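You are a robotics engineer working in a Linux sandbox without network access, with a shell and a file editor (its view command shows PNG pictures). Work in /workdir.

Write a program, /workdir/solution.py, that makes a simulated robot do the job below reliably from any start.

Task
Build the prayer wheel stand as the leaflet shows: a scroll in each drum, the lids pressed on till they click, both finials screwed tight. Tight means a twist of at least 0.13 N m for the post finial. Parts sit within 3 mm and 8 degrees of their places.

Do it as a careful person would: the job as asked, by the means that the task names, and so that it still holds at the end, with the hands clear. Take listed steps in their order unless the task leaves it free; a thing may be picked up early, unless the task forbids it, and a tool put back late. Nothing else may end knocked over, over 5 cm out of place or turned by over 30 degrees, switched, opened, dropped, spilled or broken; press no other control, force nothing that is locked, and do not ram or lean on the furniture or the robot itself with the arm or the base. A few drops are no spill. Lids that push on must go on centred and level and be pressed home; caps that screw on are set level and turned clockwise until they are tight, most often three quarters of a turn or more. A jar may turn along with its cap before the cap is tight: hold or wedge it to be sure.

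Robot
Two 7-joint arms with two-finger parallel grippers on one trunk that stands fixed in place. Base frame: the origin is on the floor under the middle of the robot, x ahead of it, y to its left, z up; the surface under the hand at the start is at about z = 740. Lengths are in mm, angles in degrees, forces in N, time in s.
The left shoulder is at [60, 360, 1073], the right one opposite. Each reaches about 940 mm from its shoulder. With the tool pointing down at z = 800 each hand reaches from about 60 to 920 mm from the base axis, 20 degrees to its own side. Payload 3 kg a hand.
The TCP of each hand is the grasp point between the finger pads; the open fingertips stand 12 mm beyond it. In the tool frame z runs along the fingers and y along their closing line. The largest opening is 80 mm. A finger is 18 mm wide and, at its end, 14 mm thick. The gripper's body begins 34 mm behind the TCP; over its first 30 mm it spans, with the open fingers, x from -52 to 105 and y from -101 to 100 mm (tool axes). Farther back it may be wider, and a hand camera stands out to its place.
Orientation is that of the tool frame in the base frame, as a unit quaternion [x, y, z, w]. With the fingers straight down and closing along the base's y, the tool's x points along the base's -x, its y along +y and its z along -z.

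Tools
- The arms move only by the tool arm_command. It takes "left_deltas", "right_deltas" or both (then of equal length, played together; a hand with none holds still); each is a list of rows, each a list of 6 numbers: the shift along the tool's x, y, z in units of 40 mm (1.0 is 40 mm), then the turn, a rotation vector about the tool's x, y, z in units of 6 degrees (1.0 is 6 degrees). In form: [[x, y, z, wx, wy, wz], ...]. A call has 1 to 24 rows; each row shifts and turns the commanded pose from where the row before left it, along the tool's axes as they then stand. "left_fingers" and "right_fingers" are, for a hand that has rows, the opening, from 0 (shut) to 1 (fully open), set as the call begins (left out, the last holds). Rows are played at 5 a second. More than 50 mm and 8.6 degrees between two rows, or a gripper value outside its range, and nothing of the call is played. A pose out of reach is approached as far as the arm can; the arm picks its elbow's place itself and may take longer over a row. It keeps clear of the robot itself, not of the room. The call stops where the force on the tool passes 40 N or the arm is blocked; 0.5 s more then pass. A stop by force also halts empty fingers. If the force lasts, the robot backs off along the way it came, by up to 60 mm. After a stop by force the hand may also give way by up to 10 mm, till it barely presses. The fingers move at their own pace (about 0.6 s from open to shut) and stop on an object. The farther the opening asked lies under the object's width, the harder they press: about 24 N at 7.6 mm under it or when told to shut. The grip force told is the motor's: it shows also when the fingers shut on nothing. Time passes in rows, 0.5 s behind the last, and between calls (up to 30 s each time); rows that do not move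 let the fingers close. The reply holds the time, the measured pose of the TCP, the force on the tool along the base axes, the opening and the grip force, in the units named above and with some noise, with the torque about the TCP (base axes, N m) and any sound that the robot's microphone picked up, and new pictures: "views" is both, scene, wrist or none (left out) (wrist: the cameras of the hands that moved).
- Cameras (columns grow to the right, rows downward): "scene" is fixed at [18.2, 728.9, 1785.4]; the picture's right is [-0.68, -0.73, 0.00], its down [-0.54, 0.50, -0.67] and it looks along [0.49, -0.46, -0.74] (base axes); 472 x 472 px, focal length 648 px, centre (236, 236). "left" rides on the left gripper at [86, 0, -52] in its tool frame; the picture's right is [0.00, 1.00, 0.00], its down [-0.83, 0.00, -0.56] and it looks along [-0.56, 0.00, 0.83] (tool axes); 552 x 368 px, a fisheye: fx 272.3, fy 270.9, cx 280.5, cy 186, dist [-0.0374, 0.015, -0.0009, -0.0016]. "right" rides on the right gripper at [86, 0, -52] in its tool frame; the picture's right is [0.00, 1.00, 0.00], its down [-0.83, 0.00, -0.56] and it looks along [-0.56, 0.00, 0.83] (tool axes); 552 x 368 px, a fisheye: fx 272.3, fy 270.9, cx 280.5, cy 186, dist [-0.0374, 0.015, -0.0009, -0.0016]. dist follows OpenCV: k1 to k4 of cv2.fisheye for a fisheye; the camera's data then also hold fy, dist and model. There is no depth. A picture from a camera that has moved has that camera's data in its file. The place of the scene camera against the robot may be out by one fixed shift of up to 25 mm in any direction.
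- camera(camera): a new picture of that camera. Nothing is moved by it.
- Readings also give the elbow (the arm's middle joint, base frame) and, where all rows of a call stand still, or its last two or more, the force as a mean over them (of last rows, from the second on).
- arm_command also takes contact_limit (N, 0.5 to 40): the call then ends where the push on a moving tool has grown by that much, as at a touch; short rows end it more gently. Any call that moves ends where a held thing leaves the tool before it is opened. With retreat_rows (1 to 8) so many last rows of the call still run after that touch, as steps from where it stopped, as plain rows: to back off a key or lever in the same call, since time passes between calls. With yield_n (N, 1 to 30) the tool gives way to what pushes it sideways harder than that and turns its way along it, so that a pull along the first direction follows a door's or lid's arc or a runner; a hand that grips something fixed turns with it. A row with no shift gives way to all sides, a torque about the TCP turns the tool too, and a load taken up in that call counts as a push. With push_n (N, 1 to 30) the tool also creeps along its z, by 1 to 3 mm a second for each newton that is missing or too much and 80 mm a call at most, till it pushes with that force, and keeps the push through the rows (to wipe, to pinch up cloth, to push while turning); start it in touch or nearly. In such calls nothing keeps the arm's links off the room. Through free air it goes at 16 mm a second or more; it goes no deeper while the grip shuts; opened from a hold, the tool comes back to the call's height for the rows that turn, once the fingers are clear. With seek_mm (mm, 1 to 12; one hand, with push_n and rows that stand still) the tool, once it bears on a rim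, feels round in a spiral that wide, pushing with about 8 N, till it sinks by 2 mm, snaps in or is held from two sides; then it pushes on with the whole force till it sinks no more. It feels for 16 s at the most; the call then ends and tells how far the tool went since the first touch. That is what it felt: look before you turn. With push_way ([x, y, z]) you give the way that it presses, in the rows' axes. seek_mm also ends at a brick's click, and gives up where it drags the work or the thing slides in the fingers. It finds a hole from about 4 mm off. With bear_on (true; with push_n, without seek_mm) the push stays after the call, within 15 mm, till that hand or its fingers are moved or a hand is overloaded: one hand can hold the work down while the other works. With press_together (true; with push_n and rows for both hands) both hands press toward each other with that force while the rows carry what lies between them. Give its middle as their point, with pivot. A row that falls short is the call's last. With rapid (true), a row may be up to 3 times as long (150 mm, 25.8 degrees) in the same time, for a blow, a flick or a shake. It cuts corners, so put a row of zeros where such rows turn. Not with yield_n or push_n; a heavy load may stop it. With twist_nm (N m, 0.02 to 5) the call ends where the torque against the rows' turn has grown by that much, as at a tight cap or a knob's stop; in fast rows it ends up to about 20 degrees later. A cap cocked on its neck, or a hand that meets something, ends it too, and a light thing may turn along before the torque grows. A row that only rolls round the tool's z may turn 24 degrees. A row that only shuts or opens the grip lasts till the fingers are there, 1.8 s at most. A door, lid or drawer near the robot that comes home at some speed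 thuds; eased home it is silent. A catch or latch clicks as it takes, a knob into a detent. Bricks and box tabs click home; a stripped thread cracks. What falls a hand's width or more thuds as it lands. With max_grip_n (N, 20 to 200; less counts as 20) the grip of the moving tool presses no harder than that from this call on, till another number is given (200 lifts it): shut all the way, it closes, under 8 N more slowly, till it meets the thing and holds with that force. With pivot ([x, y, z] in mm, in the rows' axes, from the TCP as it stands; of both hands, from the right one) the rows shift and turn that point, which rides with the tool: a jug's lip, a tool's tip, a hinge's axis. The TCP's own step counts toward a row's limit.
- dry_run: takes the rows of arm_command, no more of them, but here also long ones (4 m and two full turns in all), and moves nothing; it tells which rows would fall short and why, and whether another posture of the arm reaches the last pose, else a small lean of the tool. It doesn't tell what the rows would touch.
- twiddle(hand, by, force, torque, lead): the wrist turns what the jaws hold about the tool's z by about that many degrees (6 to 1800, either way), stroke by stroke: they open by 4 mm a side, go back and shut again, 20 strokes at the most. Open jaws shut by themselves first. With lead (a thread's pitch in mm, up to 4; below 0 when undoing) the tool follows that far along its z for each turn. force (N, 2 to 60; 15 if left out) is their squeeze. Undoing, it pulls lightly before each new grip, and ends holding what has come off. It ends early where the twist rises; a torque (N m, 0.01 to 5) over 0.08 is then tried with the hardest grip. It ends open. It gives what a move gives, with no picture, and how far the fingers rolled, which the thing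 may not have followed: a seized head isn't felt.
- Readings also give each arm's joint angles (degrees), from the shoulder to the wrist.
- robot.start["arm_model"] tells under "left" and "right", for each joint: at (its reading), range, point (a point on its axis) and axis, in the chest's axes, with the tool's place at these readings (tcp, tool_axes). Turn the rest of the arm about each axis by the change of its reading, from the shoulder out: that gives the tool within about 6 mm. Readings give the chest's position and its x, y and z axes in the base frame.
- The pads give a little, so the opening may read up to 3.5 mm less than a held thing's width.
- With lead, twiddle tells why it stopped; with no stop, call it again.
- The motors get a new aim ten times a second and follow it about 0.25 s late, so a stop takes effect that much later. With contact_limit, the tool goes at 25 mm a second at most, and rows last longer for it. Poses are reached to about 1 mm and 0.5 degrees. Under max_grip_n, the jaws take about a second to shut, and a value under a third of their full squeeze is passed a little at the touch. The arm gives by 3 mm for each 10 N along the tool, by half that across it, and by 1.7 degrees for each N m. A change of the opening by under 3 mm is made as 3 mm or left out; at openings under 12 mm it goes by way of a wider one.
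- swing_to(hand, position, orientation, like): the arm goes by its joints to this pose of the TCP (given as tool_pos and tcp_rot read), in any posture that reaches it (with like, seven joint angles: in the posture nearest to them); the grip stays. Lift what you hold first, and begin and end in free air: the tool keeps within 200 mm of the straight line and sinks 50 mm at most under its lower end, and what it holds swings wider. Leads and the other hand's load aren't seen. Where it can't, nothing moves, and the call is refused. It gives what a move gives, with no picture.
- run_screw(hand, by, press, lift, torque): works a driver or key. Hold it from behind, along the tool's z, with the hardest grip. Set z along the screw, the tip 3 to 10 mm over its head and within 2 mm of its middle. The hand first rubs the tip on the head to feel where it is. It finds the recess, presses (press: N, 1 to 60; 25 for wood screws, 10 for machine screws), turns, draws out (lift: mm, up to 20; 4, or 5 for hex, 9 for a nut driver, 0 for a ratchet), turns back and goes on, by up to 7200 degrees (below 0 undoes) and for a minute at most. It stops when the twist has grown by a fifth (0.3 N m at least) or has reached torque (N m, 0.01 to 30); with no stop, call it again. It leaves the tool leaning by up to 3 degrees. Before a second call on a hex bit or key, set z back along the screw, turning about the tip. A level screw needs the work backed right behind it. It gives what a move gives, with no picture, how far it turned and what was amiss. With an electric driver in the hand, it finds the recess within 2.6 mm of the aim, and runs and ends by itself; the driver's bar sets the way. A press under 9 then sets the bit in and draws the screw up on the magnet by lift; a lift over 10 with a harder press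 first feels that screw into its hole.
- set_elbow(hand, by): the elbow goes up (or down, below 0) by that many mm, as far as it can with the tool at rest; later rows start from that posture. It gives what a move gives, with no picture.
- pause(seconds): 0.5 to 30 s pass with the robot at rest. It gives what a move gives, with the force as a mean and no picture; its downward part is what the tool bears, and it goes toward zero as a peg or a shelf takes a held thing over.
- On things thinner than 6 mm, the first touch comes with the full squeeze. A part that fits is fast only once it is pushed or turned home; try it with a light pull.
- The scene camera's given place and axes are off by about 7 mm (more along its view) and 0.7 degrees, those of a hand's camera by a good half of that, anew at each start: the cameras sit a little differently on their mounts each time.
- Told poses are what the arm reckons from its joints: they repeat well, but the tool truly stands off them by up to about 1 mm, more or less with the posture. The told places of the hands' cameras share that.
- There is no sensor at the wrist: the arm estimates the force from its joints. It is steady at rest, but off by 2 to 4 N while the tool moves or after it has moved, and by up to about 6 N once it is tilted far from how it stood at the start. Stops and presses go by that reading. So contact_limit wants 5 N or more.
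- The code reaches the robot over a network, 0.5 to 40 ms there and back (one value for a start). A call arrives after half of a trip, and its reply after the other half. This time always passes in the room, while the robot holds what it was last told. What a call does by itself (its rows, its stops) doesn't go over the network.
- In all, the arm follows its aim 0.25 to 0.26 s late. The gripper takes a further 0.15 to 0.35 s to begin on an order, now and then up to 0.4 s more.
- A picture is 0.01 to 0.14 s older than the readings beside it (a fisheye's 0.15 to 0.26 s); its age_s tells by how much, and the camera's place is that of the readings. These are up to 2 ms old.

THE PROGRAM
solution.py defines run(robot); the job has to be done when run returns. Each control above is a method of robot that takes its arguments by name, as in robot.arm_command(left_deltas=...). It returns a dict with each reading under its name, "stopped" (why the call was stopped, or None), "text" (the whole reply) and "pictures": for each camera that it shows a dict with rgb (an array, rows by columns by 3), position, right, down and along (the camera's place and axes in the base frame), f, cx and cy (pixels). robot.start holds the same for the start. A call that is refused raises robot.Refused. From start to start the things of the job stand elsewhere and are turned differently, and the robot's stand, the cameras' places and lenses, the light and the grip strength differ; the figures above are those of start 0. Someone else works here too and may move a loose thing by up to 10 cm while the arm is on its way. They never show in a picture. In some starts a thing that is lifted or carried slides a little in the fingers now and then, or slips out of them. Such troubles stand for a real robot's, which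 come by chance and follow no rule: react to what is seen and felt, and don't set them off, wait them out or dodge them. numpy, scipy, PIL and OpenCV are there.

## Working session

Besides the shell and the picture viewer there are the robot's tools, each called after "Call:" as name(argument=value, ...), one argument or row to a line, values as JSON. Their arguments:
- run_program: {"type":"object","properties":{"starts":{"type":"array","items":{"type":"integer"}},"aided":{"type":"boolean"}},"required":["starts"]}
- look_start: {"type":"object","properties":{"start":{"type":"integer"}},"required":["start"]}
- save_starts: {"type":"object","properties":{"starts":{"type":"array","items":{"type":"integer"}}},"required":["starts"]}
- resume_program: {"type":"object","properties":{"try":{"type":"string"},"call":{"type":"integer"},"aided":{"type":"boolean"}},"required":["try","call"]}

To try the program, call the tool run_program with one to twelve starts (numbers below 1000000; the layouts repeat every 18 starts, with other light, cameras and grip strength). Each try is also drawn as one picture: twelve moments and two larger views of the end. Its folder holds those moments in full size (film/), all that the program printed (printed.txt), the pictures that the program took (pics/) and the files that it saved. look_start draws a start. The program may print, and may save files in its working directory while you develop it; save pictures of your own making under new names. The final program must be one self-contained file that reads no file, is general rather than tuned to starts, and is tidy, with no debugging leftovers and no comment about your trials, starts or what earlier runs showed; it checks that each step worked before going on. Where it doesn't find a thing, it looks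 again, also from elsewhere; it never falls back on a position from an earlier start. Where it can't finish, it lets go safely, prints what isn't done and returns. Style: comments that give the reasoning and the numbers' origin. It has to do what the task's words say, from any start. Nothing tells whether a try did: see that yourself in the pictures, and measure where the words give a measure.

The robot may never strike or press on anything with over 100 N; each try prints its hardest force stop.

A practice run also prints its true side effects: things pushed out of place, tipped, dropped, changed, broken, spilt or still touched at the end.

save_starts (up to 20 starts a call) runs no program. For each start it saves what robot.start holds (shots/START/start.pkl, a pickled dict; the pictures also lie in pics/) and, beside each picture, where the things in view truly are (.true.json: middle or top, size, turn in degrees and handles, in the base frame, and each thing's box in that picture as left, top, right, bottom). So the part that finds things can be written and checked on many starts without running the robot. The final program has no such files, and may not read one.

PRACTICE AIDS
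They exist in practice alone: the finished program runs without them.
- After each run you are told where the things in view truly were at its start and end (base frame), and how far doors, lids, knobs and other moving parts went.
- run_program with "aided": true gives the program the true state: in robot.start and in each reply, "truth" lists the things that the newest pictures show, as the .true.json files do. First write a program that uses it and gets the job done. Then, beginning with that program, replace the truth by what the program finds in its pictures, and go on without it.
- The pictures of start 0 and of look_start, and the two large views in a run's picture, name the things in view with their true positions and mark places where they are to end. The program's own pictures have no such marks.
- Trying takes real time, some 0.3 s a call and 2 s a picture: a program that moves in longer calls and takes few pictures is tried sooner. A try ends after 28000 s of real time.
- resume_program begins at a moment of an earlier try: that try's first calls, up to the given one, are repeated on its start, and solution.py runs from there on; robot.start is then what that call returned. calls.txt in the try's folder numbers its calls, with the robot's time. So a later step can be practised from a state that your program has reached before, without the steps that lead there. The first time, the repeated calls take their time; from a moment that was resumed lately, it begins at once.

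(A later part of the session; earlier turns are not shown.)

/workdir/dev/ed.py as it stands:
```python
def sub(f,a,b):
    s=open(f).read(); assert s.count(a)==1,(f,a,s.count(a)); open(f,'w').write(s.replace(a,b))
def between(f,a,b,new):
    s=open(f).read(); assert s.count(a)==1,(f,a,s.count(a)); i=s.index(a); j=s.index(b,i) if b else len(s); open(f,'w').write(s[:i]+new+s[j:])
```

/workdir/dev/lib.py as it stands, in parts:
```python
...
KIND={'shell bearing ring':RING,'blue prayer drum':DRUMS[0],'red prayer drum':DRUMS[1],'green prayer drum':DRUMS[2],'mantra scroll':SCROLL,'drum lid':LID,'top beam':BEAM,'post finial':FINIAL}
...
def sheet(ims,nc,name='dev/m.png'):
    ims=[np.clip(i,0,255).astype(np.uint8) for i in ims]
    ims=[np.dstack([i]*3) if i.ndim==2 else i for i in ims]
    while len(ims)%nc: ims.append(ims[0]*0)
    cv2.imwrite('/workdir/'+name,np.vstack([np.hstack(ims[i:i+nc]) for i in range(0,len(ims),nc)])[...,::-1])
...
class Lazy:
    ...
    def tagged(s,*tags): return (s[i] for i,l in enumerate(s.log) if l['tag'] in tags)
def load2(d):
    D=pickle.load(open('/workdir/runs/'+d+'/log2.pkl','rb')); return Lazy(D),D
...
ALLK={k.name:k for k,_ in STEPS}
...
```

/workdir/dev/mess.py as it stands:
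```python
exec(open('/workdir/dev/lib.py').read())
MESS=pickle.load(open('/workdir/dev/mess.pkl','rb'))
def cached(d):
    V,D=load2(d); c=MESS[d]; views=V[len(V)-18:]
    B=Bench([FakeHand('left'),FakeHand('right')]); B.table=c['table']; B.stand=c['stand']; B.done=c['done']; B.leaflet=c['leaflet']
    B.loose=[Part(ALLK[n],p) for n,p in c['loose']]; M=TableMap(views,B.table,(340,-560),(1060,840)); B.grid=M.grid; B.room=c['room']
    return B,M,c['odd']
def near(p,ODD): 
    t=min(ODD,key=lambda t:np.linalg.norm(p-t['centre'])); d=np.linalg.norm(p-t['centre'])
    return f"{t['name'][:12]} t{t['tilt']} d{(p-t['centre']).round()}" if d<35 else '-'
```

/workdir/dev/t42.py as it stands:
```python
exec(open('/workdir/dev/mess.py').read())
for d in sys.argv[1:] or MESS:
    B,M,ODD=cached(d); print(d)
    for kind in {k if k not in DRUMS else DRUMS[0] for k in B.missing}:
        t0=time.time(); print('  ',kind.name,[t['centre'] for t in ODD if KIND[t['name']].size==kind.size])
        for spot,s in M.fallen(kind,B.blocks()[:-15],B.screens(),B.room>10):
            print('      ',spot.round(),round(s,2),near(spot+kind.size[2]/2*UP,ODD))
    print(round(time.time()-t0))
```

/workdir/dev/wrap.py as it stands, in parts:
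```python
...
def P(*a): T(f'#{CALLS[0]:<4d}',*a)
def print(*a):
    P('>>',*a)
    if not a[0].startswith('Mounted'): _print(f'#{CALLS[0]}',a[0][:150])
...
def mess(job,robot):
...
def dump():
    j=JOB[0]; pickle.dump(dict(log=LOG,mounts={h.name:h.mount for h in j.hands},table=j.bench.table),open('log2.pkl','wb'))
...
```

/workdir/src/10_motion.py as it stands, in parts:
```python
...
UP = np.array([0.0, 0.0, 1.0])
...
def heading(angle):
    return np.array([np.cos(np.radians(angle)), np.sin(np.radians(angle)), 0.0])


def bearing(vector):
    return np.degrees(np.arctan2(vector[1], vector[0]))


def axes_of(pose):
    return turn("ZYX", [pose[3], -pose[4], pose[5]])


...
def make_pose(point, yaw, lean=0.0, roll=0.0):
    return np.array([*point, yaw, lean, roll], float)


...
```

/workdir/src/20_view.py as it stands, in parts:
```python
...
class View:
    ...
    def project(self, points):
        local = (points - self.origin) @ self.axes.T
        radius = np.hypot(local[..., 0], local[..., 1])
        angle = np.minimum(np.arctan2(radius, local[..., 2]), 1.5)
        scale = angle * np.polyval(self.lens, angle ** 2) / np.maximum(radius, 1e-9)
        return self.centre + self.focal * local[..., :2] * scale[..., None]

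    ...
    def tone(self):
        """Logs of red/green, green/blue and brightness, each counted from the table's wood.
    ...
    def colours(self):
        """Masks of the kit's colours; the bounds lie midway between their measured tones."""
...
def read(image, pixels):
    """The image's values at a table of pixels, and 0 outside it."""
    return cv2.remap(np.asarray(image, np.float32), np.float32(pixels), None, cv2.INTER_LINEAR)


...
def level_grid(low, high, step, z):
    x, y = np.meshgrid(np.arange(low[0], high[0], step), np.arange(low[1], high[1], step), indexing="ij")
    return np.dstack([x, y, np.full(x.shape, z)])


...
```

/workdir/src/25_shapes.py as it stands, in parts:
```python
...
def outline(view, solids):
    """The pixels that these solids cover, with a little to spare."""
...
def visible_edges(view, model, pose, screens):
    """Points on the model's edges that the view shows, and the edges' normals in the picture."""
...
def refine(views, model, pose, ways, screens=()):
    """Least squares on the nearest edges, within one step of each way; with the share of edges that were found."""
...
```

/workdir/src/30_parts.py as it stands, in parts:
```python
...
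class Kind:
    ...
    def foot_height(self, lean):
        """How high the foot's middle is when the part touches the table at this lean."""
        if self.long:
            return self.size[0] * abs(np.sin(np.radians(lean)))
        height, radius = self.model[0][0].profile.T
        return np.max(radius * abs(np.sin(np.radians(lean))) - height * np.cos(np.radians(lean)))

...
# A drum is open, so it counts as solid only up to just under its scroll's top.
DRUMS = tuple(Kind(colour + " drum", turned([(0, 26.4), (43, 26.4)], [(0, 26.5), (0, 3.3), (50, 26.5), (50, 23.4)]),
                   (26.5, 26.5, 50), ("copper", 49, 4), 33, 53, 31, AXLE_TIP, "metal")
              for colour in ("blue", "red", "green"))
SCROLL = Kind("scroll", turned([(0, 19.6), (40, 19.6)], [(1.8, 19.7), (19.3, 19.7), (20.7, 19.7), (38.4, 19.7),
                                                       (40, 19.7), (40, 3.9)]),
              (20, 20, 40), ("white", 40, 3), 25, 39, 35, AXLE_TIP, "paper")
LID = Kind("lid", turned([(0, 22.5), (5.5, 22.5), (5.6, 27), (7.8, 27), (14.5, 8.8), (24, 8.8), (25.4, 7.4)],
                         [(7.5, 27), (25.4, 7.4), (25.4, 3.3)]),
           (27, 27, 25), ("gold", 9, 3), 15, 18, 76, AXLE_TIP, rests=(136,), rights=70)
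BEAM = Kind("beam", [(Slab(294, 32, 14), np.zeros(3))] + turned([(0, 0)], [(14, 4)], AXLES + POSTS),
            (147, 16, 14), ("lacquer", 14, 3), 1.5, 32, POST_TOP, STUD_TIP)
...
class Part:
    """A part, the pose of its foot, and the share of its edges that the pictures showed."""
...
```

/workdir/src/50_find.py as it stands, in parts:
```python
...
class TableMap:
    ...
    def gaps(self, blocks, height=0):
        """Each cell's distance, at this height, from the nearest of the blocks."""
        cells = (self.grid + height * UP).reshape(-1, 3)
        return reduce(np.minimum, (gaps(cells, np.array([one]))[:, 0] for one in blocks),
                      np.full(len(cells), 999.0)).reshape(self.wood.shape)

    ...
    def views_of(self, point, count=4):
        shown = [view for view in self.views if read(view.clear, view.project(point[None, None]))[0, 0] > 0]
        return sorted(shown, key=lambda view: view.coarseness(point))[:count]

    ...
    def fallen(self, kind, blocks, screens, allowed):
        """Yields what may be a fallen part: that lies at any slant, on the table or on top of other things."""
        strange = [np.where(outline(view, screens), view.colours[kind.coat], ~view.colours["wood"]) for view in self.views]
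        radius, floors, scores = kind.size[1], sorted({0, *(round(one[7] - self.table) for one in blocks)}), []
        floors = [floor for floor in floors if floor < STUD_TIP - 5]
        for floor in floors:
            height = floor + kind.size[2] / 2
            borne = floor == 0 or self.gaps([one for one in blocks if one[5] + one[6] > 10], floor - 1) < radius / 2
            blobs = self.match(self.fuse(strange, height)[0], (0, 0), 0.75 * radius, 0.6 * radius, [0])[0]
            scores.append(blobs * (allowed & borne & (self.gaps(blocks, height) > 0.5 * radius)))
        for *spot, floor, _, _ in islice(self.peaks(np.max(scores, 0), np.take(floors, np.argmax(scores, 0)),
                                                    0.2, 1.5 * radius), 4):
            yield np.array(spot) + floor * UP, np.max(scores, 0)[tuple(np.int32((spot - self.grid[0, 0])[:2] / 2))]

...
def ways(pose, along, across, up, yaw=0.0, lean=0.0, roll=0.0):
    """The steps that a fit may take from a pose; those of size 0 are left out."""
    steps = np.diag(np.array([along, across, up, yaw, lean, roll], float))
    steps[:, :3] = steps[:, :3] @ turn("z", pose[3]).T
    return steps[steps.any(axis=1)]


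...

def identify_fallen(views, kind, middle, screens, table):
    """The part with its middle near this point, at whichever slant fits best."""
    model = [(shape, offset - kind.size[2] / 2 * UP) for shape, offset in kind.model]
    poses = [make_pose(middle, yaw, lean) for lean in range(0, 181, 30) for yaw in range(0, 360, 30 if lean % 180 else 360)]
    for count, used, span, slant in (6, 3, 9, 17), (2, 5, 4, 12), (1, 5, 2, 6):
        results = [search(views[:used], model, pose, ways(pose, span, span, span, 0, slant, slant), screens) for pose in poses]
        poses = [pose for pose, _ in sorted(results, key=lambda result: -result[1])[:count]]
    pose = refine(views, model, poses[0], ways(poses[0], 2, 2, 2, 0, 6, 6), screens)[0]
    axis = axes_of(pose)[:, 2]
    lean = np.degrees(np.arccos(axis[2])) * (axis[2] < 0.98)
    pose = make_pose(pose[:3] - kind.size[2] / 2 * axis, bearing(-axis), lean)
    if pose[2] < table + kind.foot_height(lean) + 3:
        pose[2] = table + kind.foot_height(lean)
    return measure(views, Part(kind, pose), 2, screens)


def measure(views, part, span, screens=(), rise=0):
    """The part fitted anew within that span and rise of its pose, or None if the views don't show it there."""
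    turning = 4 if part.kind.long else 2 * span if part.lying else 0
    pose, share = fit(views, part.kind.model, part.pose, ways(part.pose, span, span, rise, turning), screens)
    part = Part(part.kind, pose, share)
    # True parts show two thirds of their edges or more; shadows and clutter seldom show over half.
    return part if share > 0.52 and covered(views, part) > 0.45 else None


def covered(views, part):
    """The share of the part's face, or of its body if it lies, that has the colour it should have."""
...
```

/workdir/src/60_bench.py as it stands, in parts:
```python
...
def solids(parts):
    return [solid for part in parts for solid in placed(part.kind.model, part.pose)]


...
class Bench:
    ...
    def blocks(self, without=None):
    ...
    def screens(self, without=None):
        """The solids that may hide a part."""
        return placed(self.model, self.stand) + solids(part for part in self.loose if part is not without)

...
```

```bash
cd /workdir && python3 - <<'EOF'
exec(open('dev/ed.py').read())
f='src/50_find.py'
sub(f,'''np.where(outline(view, screens), view.colours[kind.coat], ~view.colours["wood"]) for view in self.views]''',
'''np.where(outline(view, screens), 0.3, ~(view.colours["wood"] | view.colours["lacquer"])) for view in self.views]''')
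sub('dev/t42.py','B.screens(),B.room>10','solids(B.loose+B.mounted),(B.room>10)&np.any([np.linalg.norm((M.grid-h.shoulder)[...,:2],axis=2)<850 for h in B.hands],0)')
sub(f,'1.5 * radius), 4)','1.5 * radius), 6)')
EOF
python3 dev/t42.py
```

```text
026_start29
   ring [[606.0, 330.0, 766.0], [635.0, 200.0, 766.0], [562.0, 102.0, 745.0]]
       [608. 332. 765.] 0.7 shell bearin t0 d[2. 2. 4.]
       [610.  68. 765.] 0.51 -
       [636. 202. 765.] 0.48 shell bearin t0 d[1. 2. 4.]
       [610. 106. 766.] 0.47 -
       [498.  80. 740.] 0.47 red prayer d t90 d[-23.   8. -22.]
       [606. 134. 766.] 0.47 -
   blue drum [[632.0, 157.0, 787.0], [521.0, 72.0, 767.0], [524.0, 311.0, 767.0]]
       [526. 312. 740.] 0.75 green prayer t90 d[ 2.  1. -2.]
       [516.  64. 740.] 0.58 red prayer d t90 d[-5. -8. -2.]
       [560.  86. 740.] 0.55 drum lid t16 d[-14.   6.   7.]
       [646. 156. 766.] 0.5 blue prayer  t0 d[14. -1.  4.]
       [852. 254. 740.] 0.46 -
       [432. 718. 740.] 0.43 -
   lid [[574.0, 80.0, 758.0]]
       [524. 308. 740.] 0.72 green prayer t90 d[  0.  -3. -14.]
       [564.  82. 740.] 0.64 drum lid t16 d[-10.   2.  -5.]
       [516.  62. 740.] 0.61 red prayer d t90 d[ -5. -10. -14.]
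       [604. 318. 765.] 0.41 shell bearin t0 d[ -2. -12.  12.]
       [624. 194. 765.] 0.39 shell bearin t0 d[-11.  -6.  12.]
       [850. 160. 761.] 0.36 -
4
026_start30
   scroll [[553.0, 391.0, 759.0]]
       [556. 392. 740.] 0.81 mantra scrol t90 d[3. 1. 1.]
       [566. 324. 740.] 0.66 drum lid t173 d[13.  6.  6.]
       [566.  94. 740.] 0.63 drum lid t37 d[ 4. -1. -3.]
       [848. 304. 740.] 0.55 -
       [604. 124. 754.] 0.54 -
       [830. 142. 740.] 0.47 -
   lid [[553.0, 318.0, 754.0], [562.0, 95.0, 763.0], [583.0, 186.0, 754.0]]
       [554. 390. 740.] 0.88 mantra scrol t90 d[ 1. -1. -6.]
       [560. 320. 740.] 0.7 drum lid t173 d[ 7.  2. -1.]
       [580. 184. 740.] 0.56 drum lid t168 d[-3. -2. -1.]
       [568.  90. 740.] 0.48 drum lid t37 d[  6.  -5. -10.]
       [594. 232. 780.] 0.36 -
       [602. 132. 766.] 0.33 -
5
026_start32
   blue drum [[497.0, 246.0, 766.0], [590.0, -19.0, 784.0], [535.0, 21.0, 775.0]]
       [524.  24. 740.] 0.68 green prayer t30 d[-11.   3. -10.]
       [606. 100. 754.] 0.67 drum lid t0 d[-1. -2.  5.]
       [510. 260. 740.] 0.55 blue prayer  t90 d[13. 14. -1.]
       [600.  -8. 754.] 0.51 red prayer d t12 d[10. 11. -5.]
       [838.  80. 740.] 0.48 -
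       [484. 228. 740.] 0.47 blue prayer  t90 d[-13. -18.  -1.]
   lid [[607.0, 102.0, 774.0]]
       [606.  98. 765.] 0.69 drum lid t0 d[-1. -4.  3.]
       [526.  28. 740.] 0.61 green prayer t30 d[ -9.   7. -23.]
       [500. 248. 740.] 0.54 blue prayer  t90 d[  3.   2. -14.]
       [598.  -8. 765.] 0.51 red prayer d t12 d[ 8. 11. -7.]
       [628. 216. 846.] 0.36 -
       [840.  76. 740.] 0.32 -
5
026_start33
   scroll [[571.0, 363.0, 759.0], [564.0, 281.0, 760.0]]
       [570. 368. 740.] 0.6 mantra scrol t90 d[-1.  5.  1.]
       [606. 124. 754.] 0.6 -
       [880. 338. 740.] 0.56 -
       [846. 190. 740.] 0.56 -
       [564. 242. 740.] 0.53 drum lid t134 d[ 4. -5.  5.]
       [836. 146. 740.] 0.53 -
   lid [[560.0, 247.0, 755.0], [579.0, 314.0, 755.0]]
       [560. 244. 740.] 0.66 drum lid t134 d[ 0. -3. -2.]
       [572. 366. 740.] 0.47 mantra scrol t90 d[ 1.  3. -6.]
       [600. 130. 765.] 0.42 -
       [574. 308. 740.] 0.36 drum lid t135 d[-5. -6. -2.]
       [604. 172. 765.] 0.35 -
       [846. 190. 740.] 0.35 -
5
026_start35
   blue drum [[690.0, 142.0, 787.0], [598.0, -39.0, 780.0], [558.0, 188.0, 767.0]]
       [562. 190. 741.] 0.7 green prayer t90 d[ 4.  2. -1.]
       [884. 192. 741.] 0.59 -
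       [904. 344. 741.] 0.59 -
       [660.  94. 755.] 0.58 mantra scrol t0 d[ 2. -3. -2.]
       [816. 162. 781.] 0.56 -
       [652. 220. 750.] 0.52 -
   scroll [[658.0, 97.0, 782.0]]
       [824. 158. 781.] 0.66 -
       [900. 310. 741.] 0.6 -
       [878. 154. 741.] 0.59 -
       [814. 114. 781.] 0.58 -
       [656. 226. 755.] 0.54 -
       [656.  88. 755.] 0.52 mantra scrol t0 d[-2. -9. -7.]
5
```

```bash
cd /workdir && python3 - <<'EOF'
exec(open('dev/ed.py').read())
f='src/50_find.py'
between(f,'def identify_fallen(','def measure(','''def identify_fallen(views, kind, spot, screens):
    """The part that rests near this spot, at the slant that explains the most edges."""
    model = [(shape, offset - kind.size[2] / 2 * UP) for shape, offset in kind.model]  # it turns about its middle

    def rated(method, pose, views, span, slant):
        pose, score = method(views, model, pose, ways(pose, span, span, 0.7 * span, 0, slant, slant), screens)
        return (score - 0.2) * sum(len(visible_edges(view, model, pose, screens)[0]) for view in views) ** 0.5, pose

    poses = [make_pose(spot + (kind.foot_height(lean) + kind.size[2] / 2 * heading(lean)[0]) * UP, yaw, lean)
             for lean in range(0, 181, 30) for yaw in range(0, 360, 30 if lean % 180 else 360)]
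    for method, count, *scope in (search, 10, views[:3], 12, 17), (search, 4, views, 4, 10), (refine, 1, views, 2, 5):
        poses = [pose for _, pose in sorted((rated(method, pose, *scope) for pose in poses), key=lambda result: -result[0])]
        poses = poses[:count]
    axis = axes_of(poses[0])[:, 2]
    lean = np.degrees(np.arccos(axis[2])) * (axis[2] < 0.99)
    return Part(kind, make_pose(poses[0][:3] - kind.size[2] / 2 * axis, bearing(-axis), lean))


''')
f='src/30_parts.py'
sub(f,'[(0, 26.5), (0, 3.3), (50, 26.5), (50, 23.4)]','[(0, 26.5), (0, 3.3), (13, 26.5), (37, 26.5), (50, 26.5), (50, 23.4)]')
sub(f,'[(7.5, 27), (25.4, 7.4), (25.4, 3.3)]','[(0, 22.5), (0, 3.3), (7.5, 27), (25.4, 7.4), (25.4, 3.3)]')
EOF
cat > dev/t43.py <<'EOF'
exec(open('/workdir/dev/mess.py').read())
R=[]
for d in sys.argv[2:]:
    B,M,ODD=cached(d); print(d)
    allowed=(B.room>10)&np.any([np.linalg.norm((M.grid-h.shoulder)[...,:2],axis=2)<850 for h in B.hands],0)&(M.gaps(B.leaflet)>10)
    for kind in dict.fromkeys(k if k not in DRUMS else DRUMS[0] for k in B.missing):
        t0=time.time(); print('  ',kind.name,[(t['centre'],t['tilt']) for t in ODD if KIND[t['name']].size==kind.size])
        for spot,s in M.fallen(kind,B.blocks()[:-15],solids(p for p in B.loose+B.mounted if p.kind is not BEAM),allowed):
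            views=M.views_of(spot,5); q=identify_fallen(views,kind,spot,B.screens())
            pose,share=refine(views,kind.model,q.pose,ways(q.pose,1,1,1),B.screens())
            n=sum(len(visible_edges(v,kind.model,q.pose,B.screens())[0]) for v in views)
            print('      ',spot.round(),f'{s:.2f} -> lean {q.pose[4]:.0f} yaw {q.pose[3]:.0f} share {share:.2f} n {n} cov {covered(views,q):.2f} floor {q.pose[2]-kind.foot_height(q.pose[4])-B.table:.1f}',near(q.middle,ODD),flush=True)
            R.append((d,kind.name,q.pose,share))
        print('      t',round(time.time()-t0))
pickle.dump(R,open(f'/workdir/dev/t43_{sys.argv[1]}.pkl','wb'))
EOF
export OMP_NUM_THREADS=1; (python3 dev/t43.py a 026_start29 026_start30 > dev/a.txt &  python3 dev/t43.py b 026_start32 026_start33 026_start35 > dev/b.txt; wait); cat dev/a.txt dev/b.txt
```

```text
026_start29
   ring [([606.0, 330.0, 766.0], 0), ([635.0, 200.0, 766.0], 0), ([562.0, 102.0, 745.0], 0)]
       [608. 332. 765.] 0.70 -> lean 0 yaw 107 share 0.97 n 305 cov 1.00 floor 21.9 shell bearin t0 d[-0.  0.  1.]
       [610.  68. 765.] 0.51 -> lean 70 yaw -3 share 0.69 n 260 cov 0.00 floor 16.1 -
       [636. 202. 765.] 0.48 -> lean 0 yaw -12 share 0.94 n 305 cov 0.92 floor 21.7 shell bearin t0 d[-0. -0.  1.]
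       [610. 106. 766.] 0.47 -> lean 107 yaw -3 share 0.81 n 194 cov 0.00 floor 18.5 -
       [498.  80. 740.] 0.47 -> lean 93 yaw 8 share 0.84 n 134 cov 0.00 floor 11.6 red prayer d t90 d[-24.  11.  -4.]
       [606. 134. 766.] 0.47 -> lean 105 yaw -4 share 0.60 n 272 cov 0.00 floor 30.5 blue prayer  t0 d[-25. -22.  -5.]
      t 19
   blue drum [([632.0, 157.0, 787.0], 0), ([521.0, 72.0, 767.0], 90), ([524.0, 311.0, 767.0], 90)]
       [526. 312. 740.] 0.75 -> lean 91 yaw -0 share 0.67 n 1232 cov 0.23 floor -1.2 green prayer t90 d[-0. -0. -1.]
       [516.  64. 740.] 0.58 -> lean 91 yaw 12 share 0.68 n 1032 cov 0.55 floor -0.8 red prayer d t90 d[ 0.  0. -1.]
       [560.  86. 740.] 0.55 -> lean 72 yaw 18 share 0.55 n 1206 cov 0.84 floor -18.5 drum lid t16 d[-24.  -5.  -3.]
       [646. 156. 766.] 0.50 -> lean 0 yaw 31 share 0.64 n 1214 cov 0.83 floor 21.7 blue prayer  t0 d[ 0. -0.  0.]
       [432. 718. 740.] 0.43 -> lean 134 yaw 81 share 0.53 n 205 cov 0.00 floor -8.9 -
       [852. 260. 740.] 0.43 -> lean 120 yaw -0 share 0.56 n 992 cov 0.00 floor 5.6 -
      t 40
   lid [([574.0, 80.0, 758.0], 16)]
       [524. 308. 740.] 0.72 -> lean 96 yaw 179 share 0.62 n 720 cov 0.22 floor -0.7 green prayer t90 d[-10.  -2.  -1.]
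       [564.  82. 740.] 0.64 -> lean 16 yaw 117 share 0.70 n 663 cov 0.85 floor -1.3 drum lid t16 d[ 0.  0. -1.]
       [516.  62. 740.] 0.61 -> lean 74 yaw -176 share 0.61 n 585 cov 0.04 floor 0.6 red prayer d t90 d[ 3. -1.  2.]
       [604. 318. 765.] 0.41 -> lean 107 yaw -2 share 0.42 n 656 cov 0.15 floor 11.0 shell bearin t0 d[ -4. -17.  10.]
       [624. 194. 765.] 0.39 -> lean 68 yaw 170 share 0.55 n 666 cov 0.31 floor 20.1 shell bearin t0 d[-23.  -9.  22.]
       [850. 162. 761.] 0.35 -> lean 118 yaw 1 share 0.57 n 708 cov 0.00 floor 29.0 -
      t 43
026_start30
   scroll [([553.0, 391.0, 759.0], 90)]
       [556. 394. 740.] 0.79 -> lean 90 yaw 168 share 0.77 n 898 cov 0.80 floor -0.9 mantra scrol t90 d[ 1. -0.  0.]
       [552.  96. 754.] 0.77 -> lean 151 yaw 135 share 0.52 n 792 cov 0.73 floor 2.9 drum lid t37 d[-15.  -4.   7.]
       [550. 324. 754.] 0.59 -> lean 144 yaw 27 share 0.47 n 843 cov 0.95 floor 4.1 drum lid t173 d[ 2.  3. 18.]
       [604. 124. 754.] 0.54 -> lean 152 yaw 153 share 0.53 n 764 cov 0.13 floor 18.6 -
       [568. 180. 740.] 0.50 -> lean 13 yaw -53 share 0.52 n 1009 cov 0.80 floor -16.2 drum lid t168 d[-0. -2. -6.]
       [846. 300. 740.] 0.49 -> lean 26 yaw -8 share 0.51 n 789 cov 0.31 floor 4.7 -
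      t 49
   lid [([553.0, 318.0, 754.0], 173), ([562.0, 95.0, 763.0], 37), ([583.0, 186.0, 754.0], 168)]
       [556. 318. 740.] 0.89 -> lean 172 yaw -13 share 0.75 n 601 cov 0.79 floor -0.7 drum lid t173 d[ 0. -0. -0.]
       [552. 390. 740.] 0.87 -> lean 60 yaw -68 share 0.43 n 653 cov 0.75 floor 1.5 mantra scrol t90 d[-4.  7. 10.]
       [550.  92. 761.] 0.75 -> lean 30 yaw -170 share 0.49 n 701 cov 0.98 floor -0.3 drum lid t37 d[-3.  1. -1.]
       [574. 184. 740.] 0.65 -> lean 168 yaw 164 share 0.83 n 606 cov 0.78 floor 0.4 drum lid t168 d[-0.  0.  1.]
       [592. 226. 780.] 0.37 -> lean 119 yaw -0 share 0.56 n 731 cov 0.64 floor 33.5 -
       [602. 132. 766.] 0.32 -> lean 119 yaw -3 share 0.55 n 745 cov 0.61 floor 28.8 -
      t 40
026_start32
   blue drum [([497.0, 246.0, 766.0], 90), ([590.0, -19.0, 784.0], 12), ([535.0, 21.0, 775.0], 30)]
       [602. 102. 749.] 0.76 -> lean 110 yaw 2 share 0.52 n 1216 cov 0.10 floor -2.8 drum lid t0 d[-7. 12. -6.]
       [536.  28. 754.] 0.64 -> lean 29 yaw 2 share 0.61 n 1270 cov 0.82 floor 0.2 green prayer t30 d[-1.  1. -0.]
       [592. -28. 740.] 0.58 -> lean 12 yaw 6 share 0.72 n 1286 cov 0.77 floor 13.6 red prayer d t12 d[-1.  2. -1.]
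       [510. 262. 740.] 0.55 -> lean 91 yaw 27 share 0.72 n 1092 cov 0.41 floor -0.8 blue prayer  t90 d[-1.  2. -1.]
       [484. 230. 740.] 0.48 -> lean 88 yaw 27 share 0.68 n 1106 cov 0.38 floor -1.3 blue prayer  t90 d[-2.  0. -1.]
       [836.  78. 740.] 0.44 -> lean 143 yaw -0 share 0.59 n 1315 cov 0.00 floor 6.0 -
      t 45
   lid [([607.0, 102.0, 774.0], 0)]
       [602.  98. 765.] 0.77 -> lean 0 yaw 25 share 0.80 n 675 cov 0.94 floor 22.1 drum lid t0 d[-1.  1.  0.]
       [536.  28. 754.] 0.63 -> lean 152 yaw -174 share 0.61 n 623 cov 0.02 floor 30.9 green prayer t30 d[-7.  1. 10.]
       [592. -28. 754.] 0.58 -> lean 74 yaw 71 share 0.47 n 680 cov 0.05 floor 19.5 red prayer d t12 d[-1.  8.  3.]
       [500. 248. 740.] 0.54 -> lean 105 yaw -127 share 0.58 n 628 cov 0.10 floor 3.5 blue prayer  t90 d[-12.  -4.   2.]
       [628. 216. 846.] 0.39 -> lean 81 yaw 14 share 0.39 n 677 cov 0.14 floor 107.8 -
       [598. 188. 766.] 0.37 -> lean 121 yaw -0 share 0.56 n 670 cov 0.43 floor 15.2 -
      t 45
026_start33
   scroll [([571.0, 363.0, 759.0], 90), ([564.0, 281.0, 760.0], 180)]
       [570. 370. 740.] 0.69 -> lean 90 yaw -89 share 0.75 n 1001 cov 0.73 floor 0.8 mantra scrol t90 d[ 0. -0.  2.]
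       [606. 124. 754.] 0.59 -> lean 118 yaw -1 share 0.51 n 850 cov 0.11 floor 16.2 -
       [842. 184. 740.] 0.49 -> lean 140 yaw -15 share 0.58 n 835 cov 0.51 floor -6.5 -
       [606. 156. 754.] 0.48 -> lean 113 yaw -0 share 0.56 n 849 cov 0.06 floor 0.8 -
       [568. 242. 740.] 0.47 -> lean 152 yaw -150 share 0.48 n 866 cov 0.95 floor -0.4 drum lid t134 d[ -1. -10.  12.]
       [834. 146. 740.] 0.47 -> lean 40 yaw -16 share 0.45 n 638 cov 0.42 floor 4.8 -
      t 49
   lid [([560.0, 247.0, 755.0], 134), ([579.0, 314.0, 755.0], 135)]
       [558. 246. 740.] 0.72 -> lean 130 yaw -109 share 0.53 n 728 cov 0.69 floor -3.3 drum lid t134 d[ 1.  1. -1.]
       [566. 366. 740.] 0.61 -> lean 82 yaw 87 share 0.46 n 641 cov 0.38 floor -6.8 mantra scrol t90 d[-10.  11.   2.]
       [600. 130. 765.] 0.42 -> lean 119 yaw -0 share 0.52 n 717 cov 0.42 floor 12.8 -
       [570. 296. 740.] 0.41 -> lean 133 yaw 91 share 0.66 n 662 cov 0.92 floor -1.0 drum lid t135 d[ 0. -0.  1.]
       [604. 172. 765.] 0.36 -> lean 119 yaw -0 share 0.51 n 740 cov 0.49 floor 13.9 -
       [676. 122. 765.] 0.30 -> lean 48 yaw 144 share 0.46 n 492 cov 0.00 floor 15.0 -
      t 41
026_start35
   blue drum [([690.0, 142.0, 787.0], 0), ([598.0, -39.0, 780.0], 90), ([558.0, 188.0, 767.0], 90)]
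       [562. 190. 741.] 0.70 -> lean 91 yaw -0 share 0.74 n 1273 cov 0.79 floor -1.8 green prayer t90 d[ 0.  1. -2.]
       [904. 344. 741.] 0.59 -> lean 145 yaw -6 share 0.60 n 1181 cov 0.00 floor -2.8 -
       [660.  94. 755.] 0.58 -> lean 128 yaw -136 share 0.52 n 962 cov 0.39 floor 1.4 mantra scrol t0 d[10. 11. -8.]
       [880. 186. 741.] 0.57 -> lean 143 yaw -7 share 0.52 n 1252 cov 0.00 floor 3.2 -
       [816. 162. 781.] 0.56 -> lean 141 yaw -16 share 0.46 n 1053 cov 0.00 floor 45.4 -
       [652. 220. 750.] 0.52 -> lean 122 yaw 0 share 0.50 n 1216 cov 0.46 floor 4.5 -
      t 43
   scroll [([658.0, 97.0, 782.0], 0)]
       [824. 158. 781.] 0.66 -> lean 178 yaw 117 share 0.61 n 681 cov 0.99 floor 37.0 -
       [898. 300. 741.] 0.59 -> lean 149 yaw -14 share 0.63 n 699 cov 0.68 floor -10.4 -
       [814. 114. 781.] 0.58 -> lean 146 yaw -5 share 0.50 n 818 cov 0.35 floor 34.0 -
       [656. 226. 755.] 0.54 -> lean 121 yaw 0 share 0.50 n 980 cov 0.12 floor 7.6 -
       [656.  88. 755.] 0.52 -> lean 0 yaw 68 share 0.87 n 1091 cov 1.00 floor 21.8 mantra scrol t0 d[1. 2. 0.]
       [576. 204. 741.] 0.52 -> lean 13 yaw -40 share 0.56 n 1097 cov 0.37 floor -2.5 green prayer t90 d[13. -3. -5.]
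      t 43
```

```bash
cd /workdir && cat > dev/t44.py <<'EOF'
exec(open('/workdir/dev/lib.py').read())
ims=[];prof=[]
for d in ('025_start18','025_start19','025_start22','025_start24','024_start3','024_start9'):
    V,D=load2(d); n=0
    for v in V.tagged('take'):
        l=v.log; c=[p for k,p in l['loose'] if k=='scroll' and np.linalg.norm(p[:2]-v.pose[:2])<8]
        if c and n<2:
            n+=1; q=measure([v],Part(SCROLL,c[0]),8)
            g=level_grid(q.pose[:2]-24,q.pose[:2]+24,0.2,q.pose[2]+40)[:240,:240]
            ims.append(read(v.rgb,v.project(g)))
            r=np.linalg.norm(g[...,:2]-q.pose[:2],axis=2); L=read(v.tone[...,2],v.project(g))
            prof.append([L[np.abs(r-x)<0.2].mean() for x in np.arange(4,19.6,0.5)])
sheet(ims,6); P=np.array(prof); print(np.arange(4,19.6,0.5)); print((P-P.max(1,keepdims=True)).mean(0))
EOF
python3 dev/t44.py
```

```text
[ 4.   4.5  5.   5.5  6.   6.5  7.   7.5  8.   8.5  9.   9.5 10.  10.5 11.  11.5 12.  12.5 13.  13.5 14.  14.5 15.  15.5 16.  16.5 17.  17.5 18.  18.5 19.
 19.5]
[-0.4  -0.15 -0.04 -0.   -0.   -0.02 -0.06 -0.14 -0.16 -0.11 -0.04 -0.01 -0.   -0.02 -0.07 -0.14 -0.17 -0.11 -0.04 -0.01 -0.01 -0.03 -0.07 -0.14 -0.16 -0.1
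 -0.04 -0.01 -0.01 -0.03 -0.08 -0.19]
```

View /workdir/dev/m.png

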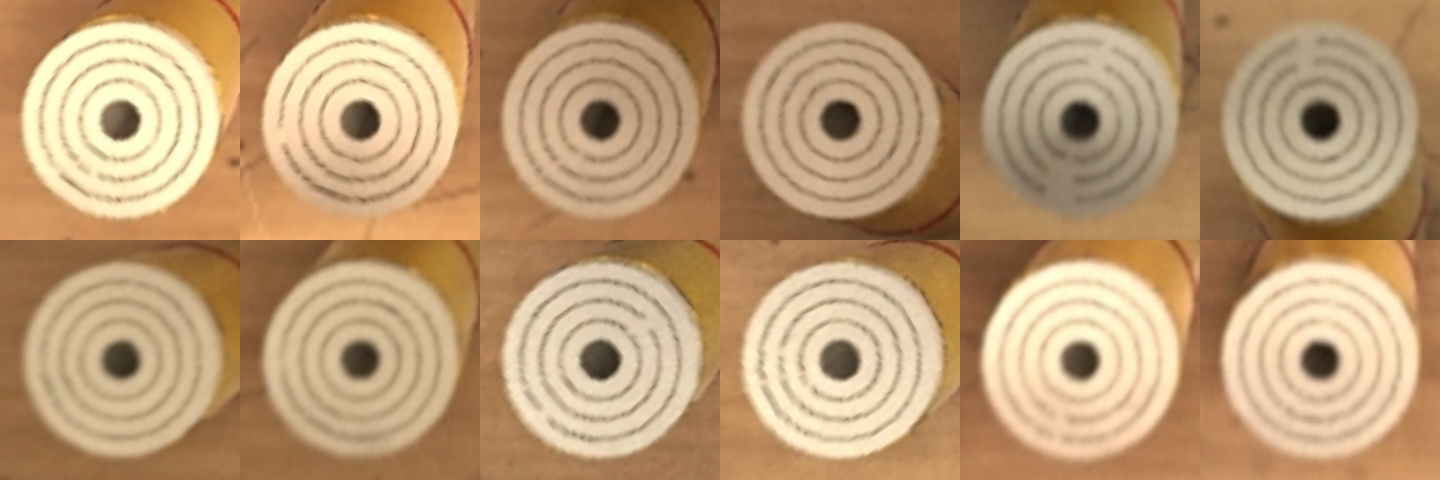

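```bash
cd /workdir && cat > dev/t45.py <<'EOF'
exec(open('/workdir/dev/lib.py').read())
def ringlight(v,p,r,h):
    pts=p.pose[:3]+np.array([r*heading(a)+h*UP for a in range(0,360,10)])@axes_of(p.pose).T; px=v.project(pts[None])
    ok=read(v.clear,px)[0]>.99; return read(v.tone[...,2],px)[0][ok].mean()
S=[];Dm=[];sh=[]
for d in sorted(glob.glob('/workdir/runs/02[345]_start*')):
    V,D=load2(d.split('/')[-1])
    for v in V.tagged('take'):
        for k,p in v.log['loose']:
            if np.linalg.norm(p[:2]-v.pose[:2])<8 and (k=='scroll' or 'drum' in k or k=='lid'):
                q=measure([v],Part(ALLK[k],p),8)
                if not q: continue
                sh.append((k[-4:],q.share))
                if k=='scroll': S.append(ringlight(v,q,14,40)-ringlight(v,q,12,40))
                elif k!='lid': Dm.append((ringlight(v,q,25,50)-ringlight(v,q,20,50),ringlight(v,q,20,50),ringlight(v,q,10,50)))
print(np.sort(S)); Dm=np.array(Dm); print(np.sort(Dm[:,0])); print(np.sort(Dm[:,1]))
for k in ('drum','roll','lid'): print(k,np.percentile([s for n,s in sh if n==k],[0,10,50,100]))
EOF
python3 dev/t45.py
```

```text
[0.11 0.12 0.12 0.12 0.12 0.13 0.13 0.14 0.15 0.15 0.15 0.15 0.16 0.16 0.16 0.17 0.17 0.18 0.18 0.18 0.18 0.18 0.19 0.19 0.19 0.19 0.19 0.19 0.19 0.19 0.19
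 0.19 0.2  0.2  0.2  0.21 0.21 0.21 0.22 0.22 0.22 0.23 0.24]
[0.47 0.48 0.49 0.52 0.54 0.57 0.57 0.58 0.61 0.63 0.63 0.64 0.65 0.66 0.68 0.69 0.71 0.72 0.72 0.73 0.74 0.75 0.76 0.76 0.76 0.77 0.79 0.8  0.8  0.82 0.85
 0.85 0.86 0.9  1.38 1.52 1.74 1.91 1.96 2.06]
[-2.   -1.98 -1.97 -1.96 -1.96 -1.96 -1.94 -1.94 -1.93 -1.92 -1.89 -1.89 -1.87 -1.86 -1.86 -1.86 -1.85 -1.84 -1.83 -1.83 -1.82 -1.8  -1.8  -1.78 -1.77 -1.75
 -1.74 -1.73 -1.73 -1.73 -1.72 -1.71 -1.7  -1.69 -1.68 -1.68 -1.67 -1.66 -1.62 -1.56]
drum [0.65 0.71 0.78 0.88]
roll [0.8  0.82 0.87 0.9 ]
lid [0.78 0.83 0.88 0.94]
```

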